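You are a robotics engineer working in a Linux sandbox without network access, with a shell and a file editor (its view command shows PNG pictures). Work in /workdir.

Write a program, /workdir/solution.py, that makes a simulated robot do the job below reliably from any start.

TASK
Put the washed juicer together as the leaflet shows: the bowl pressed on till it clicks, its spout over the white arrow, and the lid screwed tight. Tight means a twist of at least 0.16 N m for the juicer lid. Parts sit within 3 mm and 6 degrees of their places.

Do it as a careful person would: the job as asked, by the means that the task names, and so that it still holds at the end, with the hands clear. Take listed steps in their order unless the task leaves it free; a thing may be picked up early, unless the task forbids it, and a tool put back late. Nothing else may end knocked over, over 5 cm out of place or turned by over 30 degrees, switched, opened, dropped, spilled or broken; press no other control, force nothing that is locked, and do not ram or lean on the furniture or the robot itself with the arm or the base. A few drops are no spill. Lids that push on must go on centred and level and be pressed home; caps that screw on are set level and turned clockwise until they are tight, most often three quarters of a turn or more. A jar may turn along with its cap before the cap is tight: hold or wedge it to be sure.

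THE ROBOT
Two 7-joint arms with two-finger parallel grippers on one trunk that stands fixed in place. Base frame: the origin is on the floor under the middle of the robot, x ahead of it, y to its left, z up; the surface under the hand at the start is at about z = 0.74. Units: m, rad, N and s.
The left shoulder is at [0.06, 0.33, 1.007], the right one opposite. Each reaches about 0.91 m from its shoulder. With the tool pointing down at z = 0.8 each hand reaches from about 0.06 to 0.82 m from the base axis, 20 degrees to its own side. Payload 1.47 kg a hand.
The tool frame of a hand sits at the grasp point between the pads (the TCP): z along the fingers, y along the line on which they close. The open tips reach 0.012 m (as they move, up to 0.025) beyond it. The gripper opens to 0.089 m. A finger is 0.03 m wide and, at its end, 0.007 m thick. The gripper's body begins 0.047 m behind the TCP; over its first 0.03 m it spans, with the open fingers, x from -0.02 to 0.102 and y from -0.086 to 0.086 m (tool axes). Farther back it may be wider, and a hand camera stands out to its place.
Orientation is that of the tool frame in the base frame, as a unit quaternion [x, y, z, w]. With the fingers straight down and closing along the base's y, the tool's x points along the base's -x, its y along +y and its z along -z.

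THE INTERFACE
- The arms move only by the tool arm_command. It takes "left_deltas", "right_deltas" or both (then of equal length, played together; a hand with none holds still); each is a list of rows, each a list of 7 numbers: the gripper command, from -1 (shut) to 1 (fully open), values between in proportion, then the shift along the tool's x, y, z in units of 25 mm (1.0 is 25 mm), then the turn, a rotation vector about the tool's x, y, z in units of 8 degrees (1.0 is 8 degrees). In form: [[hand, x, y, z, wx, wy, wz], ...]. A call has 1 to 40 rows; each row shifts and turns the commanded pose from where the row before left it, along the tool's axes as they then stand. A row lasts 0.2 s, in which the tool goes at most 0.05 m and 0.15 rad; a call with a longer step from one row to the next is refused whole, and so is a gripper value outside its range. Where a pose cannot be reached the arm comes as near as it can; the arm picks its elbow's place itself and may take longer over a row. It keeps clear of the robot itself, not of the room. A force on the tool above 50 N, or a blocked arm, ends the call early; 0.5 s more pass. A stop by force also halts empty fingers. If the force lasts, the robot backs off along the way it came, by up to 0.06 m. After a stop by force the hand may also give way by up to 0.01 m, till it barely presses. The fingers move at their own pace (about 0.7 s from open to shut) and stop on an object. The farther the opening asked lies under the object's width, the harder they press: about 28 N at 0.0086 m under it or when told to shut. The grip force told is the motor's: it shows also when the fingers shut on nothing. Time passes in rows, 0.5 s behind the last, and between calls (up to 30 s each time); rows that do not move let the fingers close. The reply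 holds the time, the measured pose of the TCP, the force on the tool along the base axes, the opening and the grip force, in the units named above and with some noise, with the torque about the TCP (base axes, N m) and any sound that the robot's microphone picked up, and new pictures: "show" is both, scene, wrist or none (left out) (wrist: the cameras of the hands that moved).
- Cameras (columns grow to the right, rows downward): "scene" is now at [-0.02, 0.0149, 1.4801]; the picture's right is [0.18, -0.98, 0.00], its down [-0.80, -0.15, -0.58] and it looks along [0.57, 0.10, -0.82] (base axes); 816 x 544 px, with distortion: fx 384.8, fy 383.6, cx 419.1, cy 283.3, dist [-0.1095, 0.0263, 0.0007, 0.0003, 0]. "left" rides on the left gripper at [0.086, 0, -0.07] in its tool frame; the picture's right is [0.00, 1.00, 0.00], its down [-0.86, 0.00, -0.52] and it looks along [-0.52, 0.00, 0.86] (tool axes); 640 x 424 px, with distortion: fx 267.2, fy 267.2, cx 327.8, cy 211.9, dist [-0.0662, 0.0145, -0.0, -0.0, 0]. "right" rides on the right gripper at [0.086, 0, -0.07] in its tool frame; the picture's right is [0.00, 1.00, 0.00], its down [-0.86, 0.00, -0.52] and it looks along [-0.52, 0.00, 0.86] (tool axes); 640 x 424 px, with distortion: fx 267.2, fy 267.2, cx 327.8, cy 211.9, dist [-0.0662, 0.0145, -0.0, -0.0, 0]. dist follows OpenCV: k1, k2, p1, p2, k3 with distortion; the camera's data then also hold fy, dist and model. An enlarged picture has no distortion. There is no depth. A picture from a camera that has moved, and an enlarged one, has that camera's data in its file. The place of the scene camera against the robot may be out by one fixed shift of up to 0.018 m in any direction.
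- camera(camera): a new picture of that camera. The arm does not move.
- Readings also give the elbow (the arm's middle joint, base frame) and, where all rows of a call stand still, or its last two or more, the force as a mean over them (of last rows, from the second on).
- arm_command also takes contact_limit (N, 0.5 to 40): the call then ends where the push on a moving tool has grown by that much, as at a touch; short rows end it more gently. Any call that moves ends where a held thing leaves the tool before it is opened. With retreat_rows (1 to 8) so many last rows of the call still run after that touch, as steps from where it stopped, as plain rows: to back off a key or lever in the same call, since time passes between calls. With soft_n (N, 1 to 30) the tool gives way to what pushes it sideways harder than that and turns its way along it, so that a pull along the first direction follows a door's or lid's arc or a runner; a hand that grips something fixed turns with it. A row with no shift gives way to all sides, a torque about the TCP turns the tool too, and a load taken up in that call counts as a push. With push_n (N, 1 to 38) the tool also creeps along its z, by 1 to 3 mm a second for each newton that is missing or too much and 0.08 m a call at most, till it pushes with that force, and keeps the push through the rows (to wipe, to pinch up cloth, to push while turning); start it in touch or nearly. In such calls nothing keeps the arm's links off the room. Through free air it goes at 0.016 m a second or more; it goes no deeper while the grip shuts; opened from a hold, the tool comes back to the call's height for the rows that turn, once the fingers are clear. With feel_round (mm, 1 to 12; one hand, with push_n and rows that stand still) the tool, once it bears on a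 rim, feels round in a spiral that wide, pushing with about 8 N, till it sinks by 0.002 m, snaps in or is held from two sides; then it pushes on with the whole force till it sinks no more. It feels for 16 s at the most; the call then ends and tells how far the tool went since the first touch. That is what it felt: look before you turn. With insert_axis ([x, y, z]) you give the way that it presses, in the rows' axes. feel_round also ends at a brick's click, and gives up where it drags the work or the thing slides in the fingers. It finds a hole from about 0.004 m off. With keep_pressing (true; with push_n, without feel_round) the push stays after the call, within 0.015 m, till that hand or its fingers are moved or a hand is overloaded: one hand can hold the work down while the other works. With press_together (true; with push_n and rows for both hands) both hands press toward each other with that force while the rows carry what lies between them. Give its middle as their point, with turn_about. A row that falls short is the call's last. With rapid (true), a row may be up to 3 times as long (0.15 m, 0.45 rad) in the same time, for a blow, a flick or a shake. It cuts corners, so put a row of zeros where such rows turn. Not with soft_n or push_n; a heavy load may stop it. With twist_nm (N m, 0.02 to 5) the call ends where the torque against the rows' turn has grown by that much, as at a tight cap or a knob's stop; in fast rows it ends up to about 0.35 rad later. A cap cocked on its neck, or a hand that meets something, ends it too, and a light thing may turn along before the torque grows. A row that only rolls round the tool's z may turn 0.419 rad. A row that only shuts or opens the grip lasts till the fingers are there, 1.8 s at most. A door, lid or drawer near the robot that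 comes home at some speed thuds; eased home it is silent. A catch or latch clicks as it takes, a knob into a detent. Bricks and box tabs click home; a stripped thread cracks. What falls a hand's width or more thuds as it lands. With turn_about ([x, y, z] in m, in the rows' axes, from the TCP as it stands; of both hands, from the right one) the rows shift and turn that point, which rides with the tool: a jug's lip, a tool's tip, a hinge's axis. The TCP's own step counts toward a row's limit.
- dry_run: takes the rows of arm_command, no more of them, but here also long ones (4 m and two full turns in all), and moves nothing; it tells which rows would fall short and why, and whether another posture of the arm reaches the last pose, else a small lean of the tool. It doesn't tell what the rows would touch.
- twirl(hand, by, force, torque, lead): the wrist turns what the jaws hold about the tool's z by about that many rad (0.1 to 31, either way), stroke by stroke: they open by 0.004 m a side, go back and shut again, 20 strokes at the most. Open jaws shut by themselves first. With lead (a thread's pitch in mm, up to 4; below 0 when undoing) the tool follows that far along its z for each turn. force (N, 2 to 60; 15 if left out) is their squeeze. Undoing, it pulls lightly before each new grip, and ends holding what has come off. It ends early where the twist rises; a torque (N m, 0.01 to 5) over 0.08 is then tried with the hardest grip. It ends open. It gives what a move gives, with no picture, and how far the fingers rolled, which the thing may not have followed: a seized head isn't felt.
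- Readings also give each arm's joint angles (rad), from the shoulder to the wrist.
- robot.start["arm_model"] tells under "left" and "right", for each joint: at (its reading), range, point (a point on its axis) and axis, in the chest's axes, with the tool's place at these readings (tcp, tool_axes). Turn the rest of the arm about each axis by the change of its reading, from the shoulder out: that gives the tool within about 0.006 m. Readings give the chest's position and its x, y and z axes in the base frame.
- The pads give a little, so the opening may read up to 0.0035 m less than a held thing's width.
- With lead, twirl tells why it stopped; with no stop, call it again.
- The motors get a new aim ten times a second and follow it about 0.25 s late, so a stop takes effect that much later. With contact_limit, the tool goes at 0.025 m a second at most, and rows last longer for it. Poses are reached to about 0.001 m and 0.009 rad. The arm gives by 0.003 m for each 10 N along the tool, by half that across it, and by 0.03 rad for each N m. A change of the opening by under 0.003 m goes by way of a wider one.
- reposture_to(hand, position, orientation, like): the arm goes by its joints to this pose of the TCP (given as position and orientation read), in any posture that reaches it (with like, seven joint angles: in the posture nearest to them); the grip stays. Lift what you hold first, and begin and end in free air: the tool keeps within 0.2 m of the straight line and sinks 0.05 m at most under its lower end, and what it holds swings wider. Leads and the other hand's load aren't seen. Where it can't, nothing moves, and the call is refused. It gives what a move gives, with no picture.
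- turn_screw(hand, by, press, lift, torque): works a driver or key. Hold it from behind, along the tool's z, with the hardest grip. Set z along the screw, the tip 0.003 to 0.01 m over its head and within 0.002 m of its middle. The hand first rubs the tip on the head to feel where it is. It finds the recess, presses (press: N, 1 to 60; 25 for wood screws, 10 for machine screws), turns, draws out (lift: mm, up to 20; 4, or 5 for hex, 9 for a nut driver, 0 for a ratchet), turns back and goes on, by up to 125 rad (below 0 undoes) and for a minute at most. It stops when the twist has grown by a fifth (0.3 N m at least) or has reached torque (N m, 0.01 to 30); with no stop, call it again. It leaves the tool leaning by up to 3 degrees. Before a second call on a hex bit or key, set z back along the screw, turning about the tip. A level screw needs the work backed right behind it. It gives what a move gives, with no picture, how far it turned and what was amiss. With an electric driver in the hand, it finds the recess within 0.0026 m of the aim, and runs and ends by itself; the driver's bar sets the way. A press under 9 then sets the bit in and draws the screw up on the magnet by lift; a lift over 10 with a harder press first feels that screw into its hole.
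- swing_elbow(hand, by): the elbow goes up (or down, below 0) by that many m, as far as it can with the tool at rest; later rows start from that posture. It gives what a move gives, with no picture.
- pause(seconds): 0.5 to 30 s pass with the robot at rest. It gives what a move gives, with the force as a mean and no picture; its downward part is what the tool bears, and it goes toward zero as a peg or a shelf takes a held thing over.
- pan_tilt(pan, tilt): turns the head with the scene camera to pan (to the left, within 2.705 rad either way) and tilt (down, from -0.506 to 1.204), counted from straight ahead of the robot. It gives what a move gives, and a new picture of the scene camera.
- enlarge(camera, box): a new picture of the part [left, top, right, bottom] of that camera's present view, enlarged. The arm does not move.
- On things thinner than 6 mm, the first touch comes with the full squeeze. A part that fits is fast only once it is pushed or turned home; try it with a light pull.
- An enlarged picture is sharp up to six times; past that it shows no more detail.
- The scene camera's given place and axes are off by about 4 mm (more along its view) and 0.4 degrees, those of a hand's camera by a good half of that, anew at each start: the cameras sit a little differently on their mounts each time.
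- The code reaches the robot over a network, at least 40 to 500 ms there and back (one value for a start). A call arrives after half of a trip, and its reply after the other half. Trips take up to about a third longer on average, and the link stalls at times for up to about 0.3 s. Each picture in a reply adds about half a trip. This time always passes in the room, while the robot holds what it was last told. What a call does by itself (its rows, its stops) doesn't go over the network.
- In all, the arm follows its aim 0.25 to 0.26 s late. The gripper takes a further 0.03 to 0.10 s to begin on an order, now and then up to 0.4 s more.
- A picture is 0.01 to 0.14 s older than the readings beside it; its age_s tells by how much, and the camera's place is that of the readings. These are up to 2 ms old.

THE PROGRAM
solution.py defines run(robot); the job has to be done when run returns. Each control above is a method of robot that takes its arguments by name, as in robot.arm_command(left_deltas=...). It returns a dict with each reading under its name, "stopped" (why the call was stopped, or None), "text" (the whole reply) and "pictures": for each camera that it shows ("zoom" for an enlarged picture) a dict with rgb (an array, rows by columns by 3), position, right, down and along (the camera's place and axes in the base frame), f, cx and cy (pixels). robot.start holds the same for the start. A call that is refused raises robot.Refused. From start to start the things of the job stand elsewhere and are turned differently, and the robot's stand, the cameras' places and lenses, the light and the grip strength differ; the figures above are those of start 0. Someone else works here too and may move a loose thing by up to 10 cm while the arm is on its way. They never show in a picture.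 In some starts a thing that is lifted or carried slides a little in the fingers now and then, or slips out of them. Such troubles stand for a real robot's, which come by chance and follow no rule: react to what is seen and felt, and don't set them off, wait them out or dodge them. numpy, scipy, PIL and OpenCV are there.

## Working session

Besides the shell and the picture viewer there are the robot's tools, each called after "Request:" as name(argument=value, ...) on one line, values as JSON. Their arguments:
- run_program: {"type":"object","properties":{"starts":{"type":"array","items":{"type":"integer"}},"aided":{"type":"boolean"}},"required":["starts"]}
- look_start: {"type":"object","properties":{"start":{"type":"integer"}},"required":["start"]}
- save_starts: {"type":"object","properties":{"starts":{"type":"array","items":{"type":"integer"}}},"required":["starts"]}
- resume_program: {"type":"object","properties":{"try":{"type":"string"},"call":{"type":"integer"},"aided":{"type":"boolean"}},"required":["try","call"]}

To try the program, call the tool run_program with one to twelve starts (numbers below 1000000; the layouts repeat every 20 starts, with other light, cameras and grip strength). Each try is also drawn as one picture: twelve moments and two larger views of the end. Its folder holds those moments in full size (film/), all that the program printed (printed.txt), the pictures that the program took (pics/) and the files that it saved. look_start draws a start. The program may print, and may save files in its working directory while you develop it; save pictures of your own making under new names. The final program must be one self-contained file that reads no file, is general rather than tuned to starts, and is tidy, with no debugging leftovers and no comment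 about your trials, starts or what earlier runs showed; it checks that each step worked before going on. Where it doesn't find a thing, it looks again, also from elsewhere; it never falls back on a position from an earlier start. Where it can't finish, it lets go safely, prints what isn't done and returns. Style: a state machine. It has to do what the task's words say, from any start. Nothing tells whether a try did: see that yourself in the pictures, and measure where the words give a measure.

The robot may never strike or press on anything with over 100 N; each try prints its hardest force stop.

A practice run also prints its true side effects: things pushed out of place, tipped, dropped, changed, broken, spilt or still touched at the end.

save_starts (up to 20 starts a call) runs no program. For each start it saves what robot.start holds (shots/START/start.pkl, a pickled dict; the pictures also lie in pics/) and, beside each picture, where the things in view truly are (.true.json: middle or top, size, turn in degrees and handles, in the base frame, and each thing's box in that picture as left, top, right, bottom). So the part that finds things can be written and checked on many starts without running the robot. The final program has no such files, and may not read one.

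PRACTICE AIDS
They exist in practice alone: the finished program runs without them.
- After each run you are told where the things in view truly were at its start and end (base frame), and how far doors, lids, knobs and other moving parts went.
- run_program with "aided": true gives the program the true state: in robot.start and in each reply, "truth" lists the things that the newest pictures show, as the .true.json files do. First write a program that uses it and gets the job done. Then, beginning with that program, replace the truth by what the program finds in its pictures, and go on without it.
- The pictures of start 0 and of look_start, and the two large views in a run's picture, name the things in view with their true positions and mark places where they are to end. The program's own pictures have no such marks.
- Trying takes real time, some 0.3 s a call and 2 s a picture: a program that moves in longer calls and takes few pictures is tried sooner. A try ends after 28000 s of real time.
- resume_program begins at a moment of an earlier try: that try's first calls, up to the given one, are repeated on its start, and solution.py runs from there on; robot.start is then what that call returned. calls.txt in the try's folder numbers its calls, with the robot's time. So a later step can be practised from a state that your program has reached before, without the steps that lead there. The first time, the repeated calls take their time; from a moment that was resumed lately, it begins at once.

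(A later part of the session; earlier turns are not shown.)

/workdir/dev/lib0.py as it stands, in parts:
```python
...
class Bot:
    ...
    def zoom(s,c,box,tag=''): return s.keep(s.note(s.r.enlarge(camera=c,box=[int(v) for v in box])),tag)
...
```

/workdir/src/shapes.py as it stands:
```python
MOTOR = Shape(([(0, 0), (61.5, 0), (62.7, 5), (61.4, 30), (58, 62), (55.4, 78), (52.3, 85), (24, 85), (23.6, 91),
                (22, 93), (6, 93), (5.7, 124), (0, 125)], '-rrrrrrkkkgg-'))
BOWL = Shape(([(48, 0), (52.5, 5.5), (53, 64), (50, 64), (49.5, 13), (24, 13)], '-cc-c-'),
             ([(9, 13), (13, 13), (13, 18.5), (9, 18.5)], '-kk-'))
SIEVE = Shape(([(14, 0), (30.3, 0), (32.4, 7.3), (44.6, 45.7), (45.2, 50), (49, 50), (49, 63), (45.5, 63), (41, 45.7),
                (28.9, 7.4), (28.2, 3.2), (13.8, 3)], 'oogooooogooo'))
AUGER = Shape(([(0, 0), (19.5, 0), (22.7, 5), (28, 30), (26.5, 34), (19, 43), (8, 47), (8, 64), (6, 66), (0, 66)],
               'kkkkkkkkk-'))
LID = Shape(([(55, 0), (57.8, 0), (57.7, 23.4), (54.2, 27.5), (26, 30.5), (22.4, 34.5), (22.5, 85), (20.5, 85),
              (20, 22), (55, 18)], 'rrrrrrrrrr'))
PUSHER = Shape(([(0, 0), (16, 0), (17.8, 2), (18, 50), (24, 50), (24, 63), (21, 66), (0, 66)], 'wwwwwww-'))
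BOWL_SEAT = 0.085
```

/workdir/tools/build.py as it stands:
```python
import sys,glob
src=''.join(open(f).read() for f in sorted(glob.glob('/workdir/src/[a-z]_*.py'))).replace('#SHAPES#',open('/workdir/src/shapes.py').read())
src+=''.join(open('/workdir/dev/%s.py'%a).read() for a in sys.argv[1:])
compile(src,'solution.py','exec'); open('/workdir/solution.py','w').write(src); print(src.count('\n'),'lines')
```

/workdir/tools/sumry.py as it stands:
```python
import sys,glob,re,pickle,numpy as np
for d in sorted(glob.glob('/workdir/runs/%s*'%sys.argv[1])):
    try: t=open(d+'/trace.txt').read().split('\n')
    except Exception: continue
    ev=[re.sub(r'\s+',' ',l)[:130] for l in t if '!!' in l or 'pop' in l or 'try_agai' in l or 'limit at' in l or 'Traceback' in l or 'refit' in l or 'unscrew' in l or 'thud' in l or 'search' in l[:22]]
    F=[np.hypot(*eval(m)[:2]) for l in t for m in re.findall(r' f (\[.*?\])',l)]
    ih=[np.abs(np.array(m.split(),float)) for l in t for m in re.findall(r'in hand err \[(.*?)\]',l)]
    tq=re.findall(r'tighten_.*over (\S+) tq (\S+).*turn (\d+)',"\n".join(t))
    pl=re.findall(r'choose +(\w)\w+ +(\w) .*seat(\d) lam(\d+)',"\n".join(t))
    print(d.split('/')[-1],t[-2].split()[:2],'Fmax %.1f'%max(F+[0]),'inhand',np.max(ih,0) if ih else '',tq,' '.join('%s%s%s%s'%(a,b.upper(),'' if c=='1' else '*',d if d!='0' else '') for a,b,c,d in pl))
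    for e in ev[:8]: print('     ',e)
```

Request:
run_program(starts=[100,101,102,103,104,105,106,107,108,109,110,111])

```text
start 100: the program ran to its end; ended at 383 s after 189 calls; force stops 0; side effects: none; picture: runs/037_start100/film.png
truly, at the start (base frame, m): juicer sieve middle [0.64, -0.172, 0.771], turned 91.0 degrees; juicer auger middle [0.716, -0.052, 0.773], turned -37.0 degrees; juicer pusher middle [0.43, -0.172, 0.773], turned 73.0 degrees; juicer bowl middle [0.569, 0.222, 0.772], turned 49.0 degrees; juicer lid middle [0.406, 0.022, 0.782], turned 59.0 degrees; blue bottle hood middle [0.465, 0.365, 0.762], turned 90.0 degrees; pink bottle hood middle [0.555, 0.365, 0.762], turned 90.0 degrees; juicer motor middle [0.57, -0.025, 0.802], turned -90.0 degrees; yellow bottle collar middle [0.455, 0.455, 0.751], turned 90.0 degrees; yellow bottle hood middle [0.645, 0.365, 0.762], turned 90.0 degrees; blue bottle collar middle [0.545, 0.455, 0.751], turned 90.0 degrees
truly, at the end (base frame, m): juicer sieve middle [0.569, -0.025, 0.87], turned 141.0 degrees; juicer pusher middle [0.569, -0.024, 0.947], turned 73.0 degrees; juicer bowl middle [0.549, -0.036, 0.857], turned -90.0 degrees; juicer lid middle [0.57, -0.025, 0.922], turned 109.0 degrees; yellow bottle collar middle [0.455, 0.455, 0.751], turned 90.0 degrees; mineral cartridge middle [0.605, -0.675, 0.785], turned 90.0 degrees; baby bottle caddy middle [0.595, 0.675, 0.76], turned -90.0 degrees; blue bottle collar middle [0.545, 0.455, 0.751], turned 90.0 degrees; filter seal middle [0.53, -0.815, 0.76], turned 90.0 degrees; blue bottle hood middle [0.465, 0.365, 0.762], turned 90.0 degrees; sediment cartridge middle [0.655, -0.605, 0.785], turned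 90.0 degrees; pink bottle hood middle [0.555, 0.365, 0.762], turned 90.0 degrees; filter seal middle [0.53, -0.89, 0.76], turned 90.0 degrees; pink bottle collar middle [0.635, 0.455, 0.751], turned 90.0 degrees; blue baby bottle middle [0.465, 0.975, 0.8], turned -130.0 degrees; seal board middle [0.53, -0.89, 0.749], turned -90.0 degrees
carry: the part slipped out of the fingers
The juicer is put together.

start 101: the program ran to its end; ended at 315 s after 183 calls; force stops 0; side effects: none; picture: runs/037_start101/film.png
truly, at the start (base frame, m): juicer sieve middle [0.784, -0.091, 0.771], turned 125.0 degrees; juicer auger middle [0.531, -0.04, 0.773], turned 116.0 degrees; juicer pusher middle [0.496, 0.079, 0.773], turned -125.0 degrees; juicer bowl middle [0.732, 0.302, 0.772], turned -86.0 degrees; juicer lid middle [0.551, 0.251, 0.782], turned 72.0 degrees
truly, at the end (base frame, m): juicer sieve middle [0.67, 0.074, 0.87], turned 139.0 degrees; juicer pusher middle [0.67, 0.076, 0.947], turned -148.0 degrees; juicer bowl middle [0.648, 0.065, 0.857], turned -93.0 degrees; juicer lid middle [0.67, 0.075, 0.922], turned 62.0 degrees; yellow bottle collar middle [0.555, 0.555, 0.751], turned 90.0 degrees; blue bottle hood middle [0.565, 0.465, 0.762], turned 90.0 degrees; filter seal middle [0.63, -0.715, 0.76], turned 90.0 degrees; blue bottle collar middle [0.645, 0.555, 0.751], turned 90.0 degrees; filter seal middle [0.63, -0.79, 0.76], turned 90.0 degrees; mineral cartridge middle [0.705, -0.575, 0.785], turned 90.0 degrees; pink bottle hood middle [0.655, 0.465, 0.762], turned 90.0 degrees; seal board middle [0.63, -0.79, 0.749], turned -90.0 degrees
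The juicer is put together.

start 102: the program ran to its end; ended at 420 s after 215 calls; force stops 0; side effects: none; picture: runs/037_start102/film.png
truly, at the start (base frame, m): juicer sieve middle [0.695, -0.195, 0.771], turned 18.0 degrees; juicer auger middle [0.524, -0.239, 0.773], turned 32.0 degrees; juicer pusher middle [0.436, -0.136, 0.773], turned -161.0 degrees; juicer bowl middle [0.622, 0.224, 0.772], turned 166.0 degrees; juicer lid middle [0.414, 0.059, 0.782], turned 72.0 degrees; juicer motor middle [0.57, -0.025, 0.802], turned -90.0 degrees; blue bottle hood middle [0.465, 0.365, 0.762], turned 90.0 degrees
truly, at the end (base frame, m): juicer sieve middle [0.571, -0.024, 0.87], turned -8.0 degrees; juicer auger middle [0.57, -0.025, 0.877], turned -92.0 degrees; juicer pusher middle [0.57, -0.024, 0.947], turned -131.0 degrees; juicer bowl middle [0.549, -0.036, 0.857], turned -90.0 degrees; juicer lid middle [0.57, -0.025, 0.922], turned 32.0 degrees; yellow bottle collar middle [0.455, 0.455, 0.751], turned 90.0 degrees; mineral cartridge middle [0.605, -0.675, 0.785], turned 90.0 degrees; baby bottle caddy middle [0.595, 0.675, 0.76], turned -90.0 degrees; filter seal middle [0.53, -0.815, 0.76], turned 90.0 degrees; blue bottle collar middle [0.545, 0.455, 0.751], turned 90.0 degrees; sediment cartridge middle [0.655, -0.605, 0.785], turned 90.0 degrees; blue bottle hood middle [0.465, 0.365, 0.762], turned 90.0 degrees; pink bottle hood middle [0.555, 0.365, 0.762], turned 90.0 degrees; filter seal middle [0.53, -0.89, 0.76], turned 90.0 degrees; pink bottle collar middle [0.635, 0.455, 0.751], turned 90.0 degrees; blue baby bottle middle [0.465, 0.975, 0.8], turned -130.0 degrees
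carry: the part slipped out of the fingers
carry: the part slipped out of the fingers
The juicer is put together.

start 103: the program ran to its end; ended at 307 s after 174 calls; force stops 0; side effects: none; picture: runs/037_start103/film.png
truly, at the start (base frame, m): juicer sieve middle [0.411, 0.052, 0.771], turned -40.0 degrees; juicer auger middle [0.593, -0.04, 0.773], turned -14.0 degrees; juicer pusher middle [0.482, -0.071, 0.773], turned -97.0 degrees; juicer bowl middle [0.63, 0.342, 0.772], turned -74.0 degrees; juicer lid middle [0.457, 0.343, 0.782], turned 168.0 degrees; blue bottle hood middle [0.465, 0.465, 0.762], turned 90.0 degrees; pink bottle hood middle [0.555, 0.465, 0.762], turned 90.0 degrees; yellow bottle hood middle [0.645, 0.465, 0.762], turned 90.0 degrees; yellow bottle collar middle [0.455, 0.555, 0.751], turned 90.0 degrees; blue bottle collar middle [0.545, 0.555, 0.751], turned 90.0 degrees; juicer motor middle [0.57, 0.075, 0.802], turned -90.0 degrees; pink bottle collar middle [0.635, 0.555, 0.751], turned 90.0 degrees
truly, at the end (base frame, m): juicer sieve middle [0.57, 0.076, 0.87], turned -22.0 degrees; juicer pusher middle [0.57, 0.075, 0.947], turned -112.0 degrees; juicer bowl middle [0.549, 0.064, 0.857], turned -90.0 degrees; juicer lid middle [0.57, 0.075, 0.922], turned 139.0 degrees; yellow bottle collar middle [0.455, 0.555, 0.751], turned 90.0 degrees; blue bottle hood middle [0.465, 0.465, 0.762], turned 90.0 degrees; filter seal middle [0.53, -0.715, 0.76], turned 90.0 degrees; blue bottle collar middle [0.545, 0.555, 0.751], turned 90.0 degrees; mineral cartridge middle [0.605, -0.575, 0.785], turned 90.0 degrees; filter seal middle [0.53, -0.79, 0.76], turned 90.0 degrees; pink bottle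 hood middle [0.555, 0.465, 0.762], turned 90.0 degrees; seal board middle [0.53, -0.79, 0.749], turned -90.0 degrees; sediment cartridge middle [0.655, -0.505, 0.785], turned 90.0 degrees; baby bottle caddy middle [0.595, 0.775, 0.76], turned -90.0 degrees; pink bottle collar middle [0.635, 0.555, 0.751], turned 90.0 degrees; filter seal middle [0.53, -0.865, 0.76], turned 90.0 degrees
The juicer is put together.

start 104: the program ran to its end; ended at 301 s after 171 calls; force stops 0; side effects: none; picture: runs/037_start104/film.png
truly, at the start (base frame, m): juicer sieve middle [0.667, -0.182, 0.771], turned 41.0 degrees; juicer auger middle [0.411, -0.044, 0.773], turned -130.0 degrees; juicer pusher middle [0.413, -0.133, 0.773], turned 89.0 degrees; juicer bowl middle [0.674, 0.175, 0.772], turned -98.0 degrees; juicer lid middle [0.479, 0.134, 0.782], turned -116.0 degrees; juicer motor middle [0.57, -0.025, 0.802], turned -90.0 degrees
truly, at the end (base frame, m): juicer sieve middle [0.571, -0.025, 0.87], turned 54.0 degrees; juicer auger middle [0.57, -0.025, 0.877], turned -27.0 degrees; juicer pusher middle [0.57, -0.025, 0.947], turned 112.0 degrees; juicer bowl middle [0.549, -0.036, 0.857], turned -90.0 degrees; juicer lid middle [0.57, -0.025, 0.922], turned -127.0 degrees; yellow bottle collar middle [0.455, 0.455, 0.751], turned 90.0 degrees; mineral cartridge middle [0.605, -0.675, 0.785], turned 90.0 degrees; baby bottle caddy middle [0.595, 0.675, 0.76], turned -90.0 degrees; filter seal middle [0.53, -0.815, 0.76], turned 90.0 degrees; blue bottle collar middle [0.545, 0.455, 0.751], turned 90.0 degrees; sediment cartridge middle [0.655, -0.605, 0.785], turned 90.0 degrees; blue bottle hood middle [0.465, 0.365, 0.762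], turned 90.0 degrees; pink bottle hood middle [0.555, 0.365, 0.762], turned 90.0 degrees; filter seal middle [0.53, -0.89, 0.76], turned 90.0 degrees; pink bottle collar middle [0.635, 0.455, 0.751], turned 90.0 degrees; blue baby bottle middle [0.465, 0.975, 0.8], turned -130.0 degrees
The juicer is put together.

start 105: the program ran to its end; ended at 327 s after 176 calls; force stops 0; side effects: none; picture: runs/037_start105/film.png
truly, at the start (base frame, m): juicer sieve middle [0.657, -0.291, 0.771], turned -168.0 degrees; juicer auger middle [0.776, -0.072, 0.773], turned -39.0 degrees; juicer pusher middle [0.48, -0.142, 0.773], turned -170.0 degrees; juicer bowl middle [0.688, 0.098, 0.772], turned 174.0 degrees; juicer lid middle [0.511, 0.055, 0.782], turned 82.0 degrees; juicer motor middle [0.62, -0.125, 0.802], turned -90.0 degrees; blue bottle hood middle [0.515, 0.265, 0.762], turned 90.0 degrees; pink bottle hood middle [0.605, 0.265, 0.762], turned 90.0 degrees; yellow bottle collar middle [0.505, 0.355, 0.751], turned 90.0 degrees
truly, at the end (base frame, m): juicer sieve middle [0.621, -0.125, 0.87], turned -152.0 degrees; juicer auger middle [0.62, -0.124, 0.877], turned -32.0 degrees; juicer pusher middle [0.621, -0.124, 0.947], turned 142.0 degrees; juicer bowl middle [0.599, -0.136, 0.857], turned -90.0 degrees; juicer lid middle [0.62, -0.125, 0.922], turned 65.0 degrees; blue baby bottle middle [0.515, 0.875, 0.8], turned -130.0 degrees; baby bottle caddy middle [0.645, 0.575, 0.76], turned -90.0 degrees; pink baby bottle middle [0.6, 0.875, 0.8], turned 90.0 degrees; mineral cartridge middle [0.655, -0.775, 0.785], turned 90.0 degrees; yellow bottle collar middle [0.505, 0.355, 0.751], turned 90.0 degrees; sediment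 cartridge middle [0.705, -0.705, 0.785], turned 90.0 degrees
The juicer is put together.

start 106: the program ran to its end; ended at 320 s after 178 calls; force stops 0; side effects: none; picture: runs/037_start106/film.png
truly, at the start (base frame, m): juicer sieve middle [0.693, -0.131, 0.771], turned -23.0 degrees; juicer auger middle [0.479, -0.031, 0.773], turned 4.0 degrees; juicer pusher middle [0.438, 0.072, 0.773], turned -86.0 degrees; juicer bowl middle [0.709, 0.289, 0.772], turned -70.0 degrees; juicer lid middle [0.469, 0.28, 0.782], turned 139.0 degrees; blue bottle hood middle [0.515, 0.415, 0.762], turned 90.0 degrees; juicer motor middle [0.62, 0.025, 0.802], turned -90.0 degrees; pink bottle hood middle [0.605, 0.415, 0.762], turned 90.0 degrees; yellow bottle collar middle [0.505, 0.505, 0.751], turned 90.0 degrees; blue bottle collar middle [0.595, 0.505, 0.751], turned 90.0 degrees; yellow bottle hood middle [0.695, 0.415, 0.762], turned 90.0 degrees
truly, at the end (base frame, m): juicer sieve middle [0.62, 0.025, 0.87], turned -39.0 degrees; juicer pusher middle [0.621, 0.025, 0.947], turned -71.0 degrees; juicer bowl middle [0.599, 0.014, 0.857], turned -90.0 degrees; juicer lid middle [0.62, 0.025, 0.922], turned 102.0 degrees; yellow bottle collar middle [0.505, 0.505, 0.751], turned 90.0 degrees; blue bottle hood middle [0.515, 0.415, 0.762], turned 90.0 degrees; filter seal middle [0.58, -0.765, 0.76], turned 90.0 degrees; mineral cartridge middle [0.655, -0.625, 0.785], turned 90.0 degrees; blue bottle collar middle [0.595, 0.505, 0.751], turned 90.0 degrees; filter seal middle [0.58, -0.84, 0.76], turned 90.0 degrees; baby bottle caddy middle [0.645, 0.725, 0.76], turned -90.0 degrees; pink bottle hood middle [0.605, 0.415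, 0.762], turned 90.0 degrees; seal board middle [0.58, -0.84, 0.749], turned -90.0 degrees; sediment cartridge middle [0.705, -0.555, 0.785], turned 90.0 degrees
The juicer is put together.

start 107: the program ran to its end; ended at 472 s after 262 calls; force stops 0; side effects: none; picture: runs/037_start107/film.png
truly, at the start (base frame, m): juicer sieve middle [0.625, -0.176, 0.771], turned 44.0 degrees; juicer auger middle [0.406, 0.008, 0.773], turned 43.0 degrees; juicer pusher middle [0.495, -0.214, 0.773], turned 85.0 degrees; juicer bowl middle [0.658, 0.227, 0.772], turned 81.0 degrees; juicer lid middle [0.449, 0.2, 0.782], turned -61.0 degrees; juicer motor middle [0.57, -0.025, 0.802], turned -90.0 degrees; blue bottle hood middle [0.465, 0.365, 0.762], turned 90.0 degrees
truly, at the end (base frame, m): juicer sieve middle [0.571, -0.025, 0.87], turned 56.0 degrees; juicer auger middle [0.57, -0.024, 0.877], turned -90.0 degrees; juicer pusher middle [0.571, -0.024, 0.947], turned 106.0 degrees; juicer bowl middle [0.548, -0.035, 0.857], turned -91.0 degrees; juicer lid middle [0.57, -0.025, 0.922], turned -92.0 degrees; yellow bottle collar middle [0.455, 0.455, 0.751], turned 90.0 degrees; mineral cartridge middle [0.605, -0.675, 0.785], turned 90.0 degrees; baby bottle caddy middle [0.595, 0.675, 0.76], turned -90.0 degrees; blue bottle collar middle [0.545, 0.455, 0.751], turned 90.0 degrees; filter seal middle [0.53, -0.815, 0.76], turned 90.0 degrees; blue bottle hood middle [0.465, 0.365, 0.762], turned 90.0 degrees; sediment cartridge middle [0.655, -0.605, 0.785], turned 90.0 degrees; pink bottle hood middle [0.555, 0.365, 0.762], turned 90.0 degrees; filter seal middle [0.53, -0.89, 0.76], turned 90.0 degrees; pink bottle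 collar middle [0.635, 0.455, 0.751], turned 90.0 degrees; blue baby bottle middle [0.465, 0.975, 0.8], turned -130.0 degrees
carry: the part slipped out of the fingers
carry: the part slipped out of the fingers
carry: the part slipped out of the fingers
The juicer is put together.

start 108: the program ran to its end; ended at 306 s after 169 calls; force stops 0; side effects: none; picture: runs/037_start108/film.png
truly, at the start (base frame, m): juicer sieve middle [0.724, -0.13, 0.771], turned -138.0 degrees; juicer auger middle [0.486, 0.028, 0.773], turned -110.0 degrees; juicer pusher middle [0.513, -0.194, 0.773], turned 114.0 degrees; juicer bowl middle [0.698, 0.261, 0.772], turned -30.0 degrees; juicer lid middle [0.525, 0.229, 0.782], turned 93.0 degrees; juicer motor middle [0.62, 0.025, 0.802], turned -90.0 degrees
truly, at the end (base frame, m): juicer sieve middle [0.621, 0.025, 0.87], turned -122.0 degrees; juicer pusher middle [0.621, 0.025, 0.947], turned 128.0 degrees; juicer bowl middle [0.599, 0.014, 0.857], turned -90.0 degrees; juicer lid middle [0.62, 0.025, 0.922], turned 71.0 degrees; yellow bottle collar middle [0.505, 0.505, 0.751], turned 90.0 degrees; blue bottle hood middle [0.515, 0.415, 0.762], turned 90.0 degrees; filter seal middle [0.58, -0.765, 0.76], turned 90.0 degrees; mineral cartridge middle [0.655, -0.625, 0.785], turned 90.0 degrees; blue bottle collar middle [0.595, 0.505, 0.751], turned 90.0 degrees; filter seal middle [0.58, -0.84, 0.76], turned 90.0 degrees; baby bottle caddy middle [0.645, 0.725, 0.76], turned -90.0 degrees; pink bottle hood middle [0.605, 0.415, 0.762], turned 90.0 degrees; seal board middle [0.58, -0.84, 0.749], turned -90.0 degrees; sediment cartridge middle [0.705, -0.555, 0.785], turned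 90.0 degrees
The juicer is put together.

start 109: the program ran to its end; ended at 310 s after 167 calls; force stops 0; side effects: none; picture: runs/037_start109/film.png
truly, at the start (base frame, m): juicer sieve middle [0.706, -0.227, 0.771], turned -85.0 degrees; juicer auger middle [0.471, -0.232, 0.773], turned 14.0 degrees; juicer pusher middle [0.6, -0.243, 0.773], turned 114.0 degrees; juicer bowl middle [0.673, 0.127, 0.772], turned 75.0 degrees; juicer lid middle [0.444, 0.061, 0.782], turned -139.0 degrees; juicer motor middle [0.62, -0.075, 0.802], turned -90.0 degrees; blue bottle hood middle [0.515, 0.315, 0.762], turned 90.0 degrees
truly, at the end (base frame, m): juicer sieve middle [0.62, -0.074, 0.87], turned -72.0 degrees; juicer auger middle [0.62, -0.075, 0.877], turned 33.0 degrees; juicer pusher middle [0.62, -0.074, 0.947], turned 114.0 degrees; juicer bowl middle [0.599, -0.086, 0.857], turned -89.0 degrees; juicer lid middle [0.62, -0.075, 0.922], turned -144.0 degrees; yellow bottle collar middle [0.505, 0.405, 0.751], turned 90.0 degrees; mineral cartridge middle [0.655, -0.725, 0.785], turned 90.0 degrees; baby bottle caddy middle [0.645, 0.625, 0.76], turned -90.0 degrees; sediment cartridge middle [0.705, -0.655, 0.785], turned 90.0 degrees; blue bottle collar middle [0.595, 0.405, 0.751], turned 90.0 degrees; filter seal middle [0.58, -0.865, 0.76], turned 90.0 degrees
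The juicer is put together.

start 110: the program ran to its end; ended at 349 s after 169 calls; force stops 0; side effects: none; picture: runs/037_start110/film.png
truly, at the start (base frame, m): juicer sieve middle [0.674, -0.123, 0.771], turned 60.0 degrees; juicer auger middle [0.532, -0.122, 0.773], turned -97.0 degrees; juicer pusher middle [0.547, -0.196, 0.773], turned 83.0 degrees; juicer bowl middle [0.655, 0.212, 0.772], turned 11.0 degrees; juicer lid middle [0.453, 0.048, 0.782], turned 108.0 degrees; blue bottle hood middle [0.515, 0.415, 0.762], turned 90.0 degrees; juicer motor middle [0.62, 0.025, 0.802], turned -90.0 degrees; pink bottle hood middle [0.605, 0.415, 0.762], turned 90.0 degrees; yellow bottle collar middle [0.505, 0.505, 0.751], turned 90.0 degrees
truly, at the end (base frame, m): juicer sieve middle [0.621, 0.026, 0.87], turned 43.0 degrees; juicer pusher middle [0.62, 0.024, 0.947], turned 97.0 degrees; juicer bowl middle [0.599, 0.014, 0.857], turned -90.0 degrees; juicer lid middle [0.62, 0.025, 0.922], turned 145.0 degrees; yellow bottle collar middle [0.505, 0.505, 0.751], turned 90.0 degrees; blue bottle hood middle [0.515, 0.415, 0.762], turned 90.0 degrees; filter seal middle [0.58, -0.765, 0.76], turned 90.0 degrees; mineral cartridge middle [0.655, -0.625, 0.785], turned 90.0 degrees; blue bottle collar middle [0.595, 0.505, 0.751], turned 90.0 degrees; filter seal middle [0.58, -0.84, 0.76], turned 90.0 degrees; pink bottle hood middle [0.605, 0.415, 0.762], turned 90.0 degrees; baby bottle caddy middle [0.645, 0.725, 0.76], turned -90.0 degrees; seal board middle [0.58, -0.84, 0.749], turned -90.0 degrees; sediment cartridge middle [0.705, -0.555, 0.785], turned 90.0 degrees
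The juicer is put together.

start 111: the program ran to its end; ended at 387 s after 180 calls; force stops 0; side effects: none; picture: runs/037_start111/film.png
truly, at the start (base frame, m): juicer sieve middle [0.768, -0.221, 0.771], turned -52.0 degrees; juicer auger middle [0.635, -0.236, 0.773], turned -121.0 degrees; juicer pusher middle [0.537, -0.085, 0.773], turned 112.0 degrees; juicer bowl middle [0.706, 0.184, 0.772], turned 178.0 degrees; juicer lid middle [0.516, 0.08, 0.782], turned -93.0 degrees; blue bottle hood middle [0.565, 0.315, 0.762], turned 90.0 degrees; pink bottle hood middle [0.655, 0.315, 0.762], turned 90.0 degrees; yellow bottle collar middle [0.555, 0.405, 0.751], turned 90.0 degrees; juicer motor middle [0.67, -0.075, 0.802], turned -90.0 degrees
truly, at the end (base frame, m): juicer sieve middle [0.67, -0.074, 0.87], turned 9.0 degrees; juicer auger middle [0.67, -0.074, 0.877], turned -92.0 degrees; juicer pusher middle [0.67, -0.073, 0.947], turned 97.0 degrees; juicer bowl middle [0.649, -0.086, 0.857], turned -88.0 degrees; juicer lid middle [0.67, -0.075, 0.922], turned -119.0 degrees; yellow bottle collar middle [0.555, 0.405, 0.751], turned 90.0 degrees; blue baby bottle middle [0.565, 0.925, 0.8], turned -130.0 degrees
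The juicer is put together.
```

View /workdir/runs/037_start101/film.png

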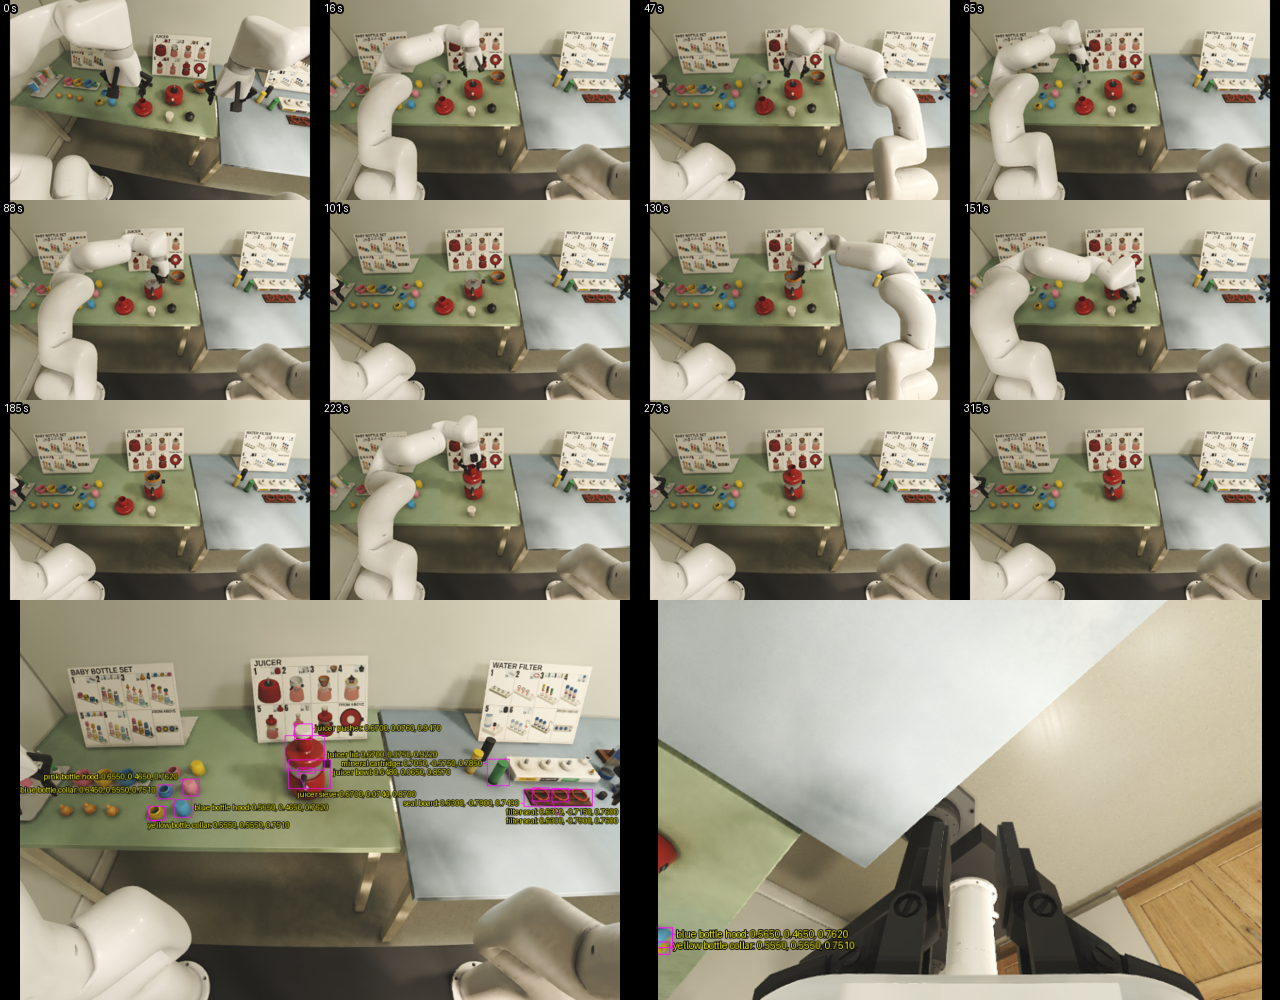

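```bash
cd /workdir; cp solution.py /workdir/dev/good_037.py; python3 tools/build.py wrap; sed -n 30,62p runs/037_start101/calls.txt | cut -c1-170
```

```text
1648 lines
30 73.0 s arm_command
31 73.1 s camera
32 74.4 s arm_command
33 74.5 s camera
34 75.8 s arm_command
35 75.9 s dry_run
36 79.7 s arm_command
37 79.8 s camera
38 81.7 s arm_command
39 81.8 s camera
40 82.7 s arm_command
41 85.3 s arm_command
42 85.4 s camera
43 86.3 s arm_command
44 87.9 s arm_command
45 89.7 s arm_command
46 91.5 s arm_command
47 93.1 s arm_command
48 93.2 s camera
49 99.1 s arm_command
50 100.3 s reposture_to
51 101.3 s pan_tilt
52 101.5 s enlarge
53 102.2 s dry_run
54 107.9 s arm_command
55 108.0 s camera
56 112.7 s arm_command
57 112.8 s camera
58 113.9 s arm_command
59 116.3 s arm_command
60 116.4 s camera
61 117.5 s arm_command
62 117.6 s camera
```

Request:
run_program(starts=[101,111], aided=true)

```text
start 101: the program ran to its end; ended at 297 s after 169 calls; force stops 0; side effects: none; picture: runs/038_start101/film.png
truly, at the start (base frame, m): juicer sieve middle [0.784, -0.091, 0.771], turned 125.0 degrees; juicer auger middle [0.531, -0.04, 0.773], turned 116.0 degrees; juicer pusher middle [0.496, 0.079, 0.773], turned -125.0 degrees; juicer bowl middle [0.732, 0.302, 0.772], turned -86.0 degrees; juicer lid middle [0.551, 0.251, 0.782], turned 72.0 degrees
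truly, at the end (base frame, m): juicer sieve middle [0.67, 0.074, 0.87], turned 142.0 degrees; juicer pusher middle [0.67, 0.077, 0.947], turned -109.0 degrees; juicer bowl middle [0.649, 0.064, 0.857], turned -90.0 degrees; juicer lid middle [0.67, 0.075, 0.922], turned 64.0 degrees; yellow bottle collar middle [0.555, 0.555, 0.751], turned 90.0 degrees; blue bottle hood middle [0.565, 0.465, 0.762], turned 90.0 degrees; filter seal middle [0.63, -0.715, 0.76], turned 90.0 degrees; blue bottle collar middle [0.645, 0.555, 0.751], turned 90.0 degrees; filter seal middle [0.63, -0.79, 0.76], turned 90.0 degrees; mineral cartridge middle [0.705, -0.575, 0.785], turned 90.0 degrees; pink bottle hood middle [0.655, 0.465, 0.762], turned 90.0 degrees; seal board middle [0.63, -0.79, 0.749], turned -90.0 degrees
The juicer is put together.

start 111: the program ran to its end; ended at 386 s after 173 calls; force stops 0; side effects: none; picture: runs/038_start111/film.png
truly, at the start (base frame, m): juicer sieve middle [0.768, -0.221, 0.771], turned -52.0 degrees; juicer auger middle [0.635, -0.236, 0.773], turned -121.0 degrees; juicer pusher middle [0.537, -0.085, 0.773], turned 112.0 degrees; juicer bowl middle [0.706, 0.184, 0.772], turned 178.0 degrees; juicer lid middle [0.516, 0.08, 0.782], turned -93.0 degrees; blue bottle hood middle [0.565, 0.315, 0.762], turned 90.0 degrees; pink bottle hood middle [0.655, 0.315, 0.762], turned 90.0 degrees; yellow bottle collar middle [0.555, 0.405, 0.751], turned 90.0 degrees; juicer motor middle [0.67, -0.075, 0.802], turned -90.0 degrees
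truly, at the end (base frame, m): juicer sieve middle [0.671, -0.075, 0.87], turned -5.0 degrees; juicer auger middle [0.67, -0.075, 0.877], turned -93.0 degrees; juicer pusher middle [0.67, -0.073, 0.947], turned 82.0 degrees; juicer bowl middle [0.649, -0.086, 0.857], turned -89.0 degrees; juicer lid middle [0.67, -0.075, 0.922], turned -166.0 degrees; yellow bottle collar middle [0.555, 0.405, 0.751], turned 90.0 degrees; blue baby bottle middle [0.565, 0.925, 0.8], turned -130.0 degrees
The juicer is put together.
```

```bash
cd /workdir; tail -3 solution.py | cut -c1-100; ls runs/037_start101 runs/037_start101/pics | head -70 | tr '\n' ' '; echo; awk '{printf "%s:%s ", $1, substr($4,1,3)}' runs/037_start101/calls.txt; echo; python3 tools/sumry.py 038 | cut -c1-200
```

```text
    try: _watch(Assembly,spy)(spy).run()
    except Exception: spy.say(traceback.format_exc()); print('CRASH')
    finally: pickle.dump(spy.LOG,open('log.pkl','wb'))
runs/037_start101: calls.txt film film.png pics printed.txt solution.py  runs/037_start101/pics: 000_left.json 000_left.png 000_right.json 000_right.png 000_scene.json 000_scene.png 004_scene.json 004_scene.png 005_zoom.json 005_zoom.png 006_zoom.json 006_zoom.png 009_left.json 009_left.png 011_left.json 011_left.png 014_left.json 014_left.png 020_right.json 020_right.png 022_right.json 022_right.png 025_right.json 025_right.png 029_scene.json 029_scene.png 030_zoom.json 030_zoom.png 034_left.json 034_left.png 036_left.json 036_left.png 040_left.json 040_left.png 042_left.json 042_left.png 047_left.json 047_left.png 050_left.json 050_left.png 053_left.json 053_left.png 061_left.json 061_left.png 065_scene.json 065_scene.png 066_zoom.json 066_zoom.png 070_right.json 070_right.png 072_right.json 072_right.png 076_right.json 076_right.png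 078_right.json 078_right.png 083_right.json 083_right.png 085_right.json 085_right.png 091_right.json 
1:rep 2:rep 3:pan 4:enl 5:enl 6:arm 7:cam 8:arm 9:cam 10:arm 11:cam 12:arm 13:rep 14:arm 15:cam 16:arm 17:cam 18:arm 19:cam 20:arm 21:rep 22:pan 23:enl 24:dry 25:arm 26:cam 27:arm 28:cam 29:arm 30:arm 31:cam 32:arm 33:cam 34:arm 35:dry 36:arm 37:cam 38:arm 39:cam 40:arm 41:arm 42:cam 43:arm 44:arm 45:arm 46:arm 47:arm 48:cam 49:arm 50:rep 51:pan 52:enl 53:dry 54:arm 55:cam 56:arm 57:cam 58:arm 59:arm 60:cam 61:arm 62:cam 63:arm 64:dry 65:arm 66:cam 67:arm 68:cam 69:arm 70:arm 71:arm 72:arm 73:cam 74:arm 75:rep 76:pan 77:enl 78:dry 79:arm 80:cam 81:arm 82:cam 83:arm 84:arm 85:cam 86:arm 87:cam 88:arm 89:dry 90:arm 91:cam 92:arm 93:cam 94:arm 95:arm 96:arm 97:arm 98:arm 99:arm 100:cam 101:arm 102:rep 103:pan 104:enl 105:dry 106:arm 107:cam 108:arm 109:cam 110:arm 111:arm 112:cam 113:arm 114:cam 115:arm 116:dry 117:arm 118:cam 119:arm 120:cam 121:arm 122:arm 123:arm 124:arm 125:arm 126:arm 127:arm 128:arm 129:arm 130:arm 131:arm 132:arm 133:arm 134:arm 135:arm 136:arm 137:enl 138:arm 139:enl 140:arm 141:arm 142:arm 143:arm 144:arm 145:arm 146:arm 147:arm 148:cam 149:arm 150:rep 151:pan 152:enl 153:dry 154:arm 155:cam 156:arm 157:cam 158:cam 159:cam 160:arm 161:dry 162:arm 163:cam 164:arm 165:cam 166:arm 167:arm 168:cam 169:arm 170:cam 171:arm 172:dry 173:arm 174:cam 175:arm 176:cam 177:arm 178:arm 179:arm 180:arm 181:cam 182:arm 183:rep 
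038_start101 ['169', '296.5'] Fmax 1.3 inhand [0.8 2.  0.6] [('-1.1', '0.28', '342')] bL sR15 aL10 lL pL10
038_start111 ['173', '385.8'] Fmax 1.5 inhand [1.7 1.3 1.8] [('-3.6', '0.29', '388')] bL20 sR aR10 lR pR30
```

```bash
cd /workdir; sed -n 121,147p runs/037_start101/calls.txt | tr '\n' ';'; cat > solution.py <<'E'
def run(robot):
    s=robot.start
    print([l for l in s['text'].split('\n') if l.startswith('heard') or 'stopped' in l], s['left_position'], s['left_orientation'], s['left_force'], s['left_wrist_torque'], s['left_grip_width'], s['left_joint angles'][-1])
    for t in s.get('truth') or []:
        if 'juicer' in t['name']: print(t['name'],t['centre'],t['yaw'],t['tilt'])
E
python3 - <<'E'
import cv2,glob,numpy as np
f=sorted(glob.glob('/workdir/runs/037_start101/pics/*zoom.png')); print([x[-12:] for x in f])
ims=[cv2.resize(cv2.imread(x),(500,500)) for x in f[-4:-2]]
cv2.imwrite('/tmp/a.png',np.hstack(ims))
E
```

```text
121 206.0 s arm_command;122 208.8 s arm_command;123 216.6 s arm_command;124 218.0 s arm_command;125 223.2 s arm_command;126 224.0 s arm_command;127 225.4 s arm_command;128 234.0 s arm_command;129 236.9 s arm_command;130 238.4 s arm_command;131 243.6 s arm_command;132 244.5 s arm_command;133 245.9 s arm_command;134 250.3 s arm_command;135 251.1 s arm_command;136 251.9 s arm_command;137 252.0 s enlarge;138 253.1 s arm_command;139 253.1 s enlarge;140 254.2 s arm_command;141 255.1 s arm_command;142 256.7 s arm_command;143 258.3 s arm_command;144 259.9 s arm_command;145 261.5 s arm_command;146 262.5 s arm_command;147 264.0 s arm_command;['005_zoom.png', '006_zoom.png', '030_zoom.png', '066_zoom.png', '096_zoom.png', '127_zoom.png', '165_zoom.png', '167_zoom.png', '181_zoom.png']
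```

Request:
resume_program(try="037_start101", call=131, aided=true)

```text
start 101: the program ran to its end; ended at 244 s after 0 calls; force stops 0; side effects: none; picture: runs/039_start101/film.png
truly, at the start (base frame, m): juicer sieve middle [0.784, -0.091, 0.771], turned 125.0 degrees; juicer auger middle [0.531, -0.04, 0.773], turned 116.0 degrees; juicer pusher middle [0.496, 0.079, 0.773], turned -125.0 degrees; juicer bowl middle [0.732, 0.302, 0.772], turned -86.0 degrees; juicer lid middle [0.551, 0.251, 0.782], turned 72.0 degrees
truly, at the end (base frame, m): juicer sieve middle [0.67, 0.074, 0.87], turned 142.0 degrees; juicer auger middle [0.67, 0.075, 0.877], turned 148.0 degrees; juicer pusher middle [0.496, 0.079, 0.773], turned -125.0 degrees; juicer bowl middle [0.649, 0.064, 0.857], turned -90.0 degrees; juicer lid middle [0.67, 0.075, 0.923], turned 113.0 degrees; juicer motor middle [0.67, 0.075, 0.802], turned -90.0 degrees; juicer leaflet middle [1.005, 0.071, 0.873], turned -87.0 degrees; filter seal middle [0.63, -0.715, 0.76], turned 90.0 degrees; pink bottle hood middle [0.655, 0.465, 0.762], turned 90.0 degrees; yellow bottle hood middle [0.745, 0.465, 0.762], turned 90.0 degrees; filter seal middle [0.63, -0.79, 0.76], turned 90.0 degrees; blue bottle hood middle [0.565, 0.465, 0.762], turned 90.0 degrees; mineral cartridge middle [0.705, -0.575, 0.785], turned 90.0 degrees; seal board middle [0.63, -0.79, 0.749], turned -90.0 degrees
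[] [0.6692, 0.0757, 0.9432] [0.975, 0.222, 0.001, 0.0] [-0.4, -0.1, 1.3] [0.03, 0.01, -0.03] 0.0633 0.901
juicer sieve [0.67, 0.074, 0.87] 142.0 0
juicer auger [0.67, 0.075, 0.877] 148.0 0
juicer pusher [0.496, 0.079, 0.773] -125.0 0
juicer bowl [0.649, 0.064, 0.857] -90.0 0
juicer lid [0.67, 0.075, 0.923] 113.0 0
juicer motor [0.67, 0.075, 0.802] -90.0 0
juicer leaflet [1.005, 0.071, 0.873] -87.0 0
```

Request:
resume_program(try="037_start101", call=133, aided=true)

```text
start 101: the program ran to its end; ended at 246 s after 0 calls; force stops 0; side effects: jc lid is still touched; picture: runs/040_start101/film.png
truly, at the start (base frame, m): juicer sieve middle [0.784, -0.091, 0.771], turned 125.0 degrees; juicer auger middle [0.531, -0.04, 0.773], turned 116.0 degrees; juicer pusher middle [0.496, 0.079, 0.773], turned -125.0 degrees; juicer bowl middle [0.732, 0.302, 0.772], turned -86.0 degrees; juicer lid middle [0.551, 0.251, 0.782], turned 72.0 degrees
truly, at the end (base frame, m): juicer sieve middle [0.67, 0.074, 0.869], turned 142.0 degrees; juicer pusher middle [0.496, 0.079, 0.773], turned -125.0 degrees; juicer bowl middle [0.648, 0.064, 0.857], turned -90.0 degrees; juicer lid middle [0.67, 0.075, 0.922], turned 113.0 degrees; juicer motor middle [0.67, 0.075, 0.802], turned -90.0 degrees; juicer leaflet middle [1.005, 0.071, 0.873], turned -87.0 degrees; filter seal middle [0.63, -0.715, 0.76], turned 90.0 degrees; pink bottle hood middle [0.655, 0.465, 0.762], turned 90.0 degrees; yellow bottle hood middle [0.745, 0.465, 0.762], turned 90.0 degrees; filter seal middle [0.63, -0.79, 0.76], turned 90.0 degrees; blue bottle hood middle [0.565, 0.465, 0.762], turned 90.0 degrees; mineral cartridge middle [0.705, -0.575, 0.785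], turned 90.0 degrees; seal board middle [0.63, -0.79, 0.749], turned -90.0 degrees
['heard: pop'] [0.669, 0.0751, 0.947] [0.975, 0.222, 0.005, 0.001] [-0.5, -0.3, 1.3] [0.01, -0.02, -0.03] 0.0447 0.901
juicer sieve [0.67, 0.074, 0.869] 142.0 0
juicer pusher [0.496, 0.079, 0.773] -125.0 0
juicer bowl [0.648, 0.064, 0.857] -90.0 0
juicer lid [0.67, 0.075, 0.922] 113.0 0
juicer motor [0.67, 0.075, 0.802] -90.0 0
juicer leaflet [1.005, 0.071, 0.873] -87.0 0
```

Request:
resume_program(try="037_start101", call=134, aided=true)

```text
start 101: the program ran to its end; ended at 250 s after 0 calls; force stops 0; side effects: jc lid is still touched; picture: runs/041_start101/film.png
truly, at the start (base frame, m): juicer sieve middle [0.784, -0.091, 0.771], turned 125.0 degrees; juicer auger middle [0.531, -0.04, 0.773], turned 116.0 degrees; juicer pusher middle [0.496, 0.079, 0.773], turned -125.0 degrees; juicer bowl middle [0.732, 0.302, 0.772], turned -86.0 degrees; juicer lid middle [0.551, 0.251, 0.782], turned 72.0 degrees
truly, at the end (base frame, m): juicer sieve middle [0.669, 0.074, 0.869], turned 135.0 degrees; juicer pusher middle [0.496, 0.079, 0.773], turned -125.0 degrees; juicer bowl middle [0.647, 0.067, 0.857], turned -97.0 degrees; juicer lid middle [0.669, 0.075, 0.922], turned 65.0 degrees; juicer motor middle [0.67, 0.075, 0.802], turned -90.0 degrees; juicer leaflet middle [1.005, 0.071, 0.873], turned -87.0 degrees; filter seal middle [0.63, -0.715, 0.76], turned 90.0 degrees; pink bottle hood middle [0.655, 0.465, 0.762], turned 90.0 degrees; yellow bottle hood middle [0.745, 0.465, 0.762], turned 90.0 degrees; filter seal middle [0.63, -0.79, 0.76], turned 90.0 degrees; blue bottle hood middle [0.565, 0.465, 0.762], turned 90.0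 degrees; mineral cartridge middle [0.705, -0.575, 0.785], turned 90.0 degrees; seal board middle [0.63, -0.79, 0.749], turned -90.0 degrees
['stopped in row 15 (left hand): the torque grew by the amount asked; the commanded pose is now the measured one'] [0.6684, 0.0758, 0.9462] [0.981, -0.192, 0.005, 0.003] [-0.2, -0.1, 2.0] [0.06, 0.01, -0.06] 0.0449 0.105
juicer sieve [0.669, 0.074, 0.869] 135.0 0
juicer pusher [0.496, 0.079, 0.773] -125.0 0
juicer bowl [0.647, 0.067, 0.857] -97.0 0
juicer lid [0.669, 0.075, 0.922] 65.0 0
juicer motor [0.67, 0.075, 0.802] -90.0 0
juicer leaflet [1.005, 0.071, 0.873] -87.0 0
```

Request:
resume_program(try="037_start101", call=140, aided=true)

```text
start 101: the program ran to its end; ended at 254 s after 0 calls; force stops 0; side effects: jc lid is still touched; picture: runs/042_start101/film.png
truly, at the start (base frame, m): juicer sieve middle [0.784, -0.091, 0.771], turned 125.0 degrees; juicer auger middle [0.531, -0.04, 0.773], turned 116.0 degrees; juicer pusher middle [0.496, 0.079, 0.773], turned -125.0 degrees; juicer bowl middle [0.732, 0.302, 0.772], turned -86.0 degrees; juicer lid middle [0.551, 0.251, 0.782], turned 72.0 degrees
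truly, at the end (base frame, m): juicer sieve middle [0.67, 0.074, 0.87], turned 139.0 degrees; juicer pusher middle [0.496, 0.079, 0.773], turned -125.0 degrees; juicer bowl middle [0.648, 0.065, 0.857], turned -93.0 degrees; juicer lid middle [0.67, 0.075, 0.922], turned 70.0 degrees; juicer motor middle [0.67, 0.075, 0.802], turned -90.0 degrees; juicer leaflet middle [1.005, 0.071, 0.873], turned -87.0 degrees; filter seal middle [0.63, -0.715, 0.76], turned 90.0 degrees; pink bottle hood middle [0.655, 0.465, 0.762], turned 90.0 degrees; yellow bottle hood middle [0.745, 0.465, 0.762], turned 90.0 degrees; filter seal middle [0.63, -0.79, 0.76], turned 90.0 degrees; blue bottle hood middle [0.565, 0.465, 0.762], turned 90.0 degrees; mineral cartridge middle [0.705, -0.575, 0.785], turned 90.0 degrees; seal board middle [0.63, -0.79, 0.749], turned -90.0 degrees
['heard: snap'] [0.6692, 0.0757, 0.9463] [0.988, -0.156, 0.006, 0.003] [-0.8, 0.1, 3.9] [0.08, 0.06, -0.04] 0.0449 0.175
juicer sieve [0.67, 0.074, 0.87] 139.0 0
juicer pusher [0.496, 0.079, 0.773] -125.0 0
juicer bowl [0.648, 0.065, 0.857] -93.0 0
juicer lid [0.67, 0.075, 0.922] 70.0 0
juicer motor [0.67, 0.075, 0.802] -90.0 0
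juicer leaflet [1.005, 0.071, 0.873] -87.0 0
```

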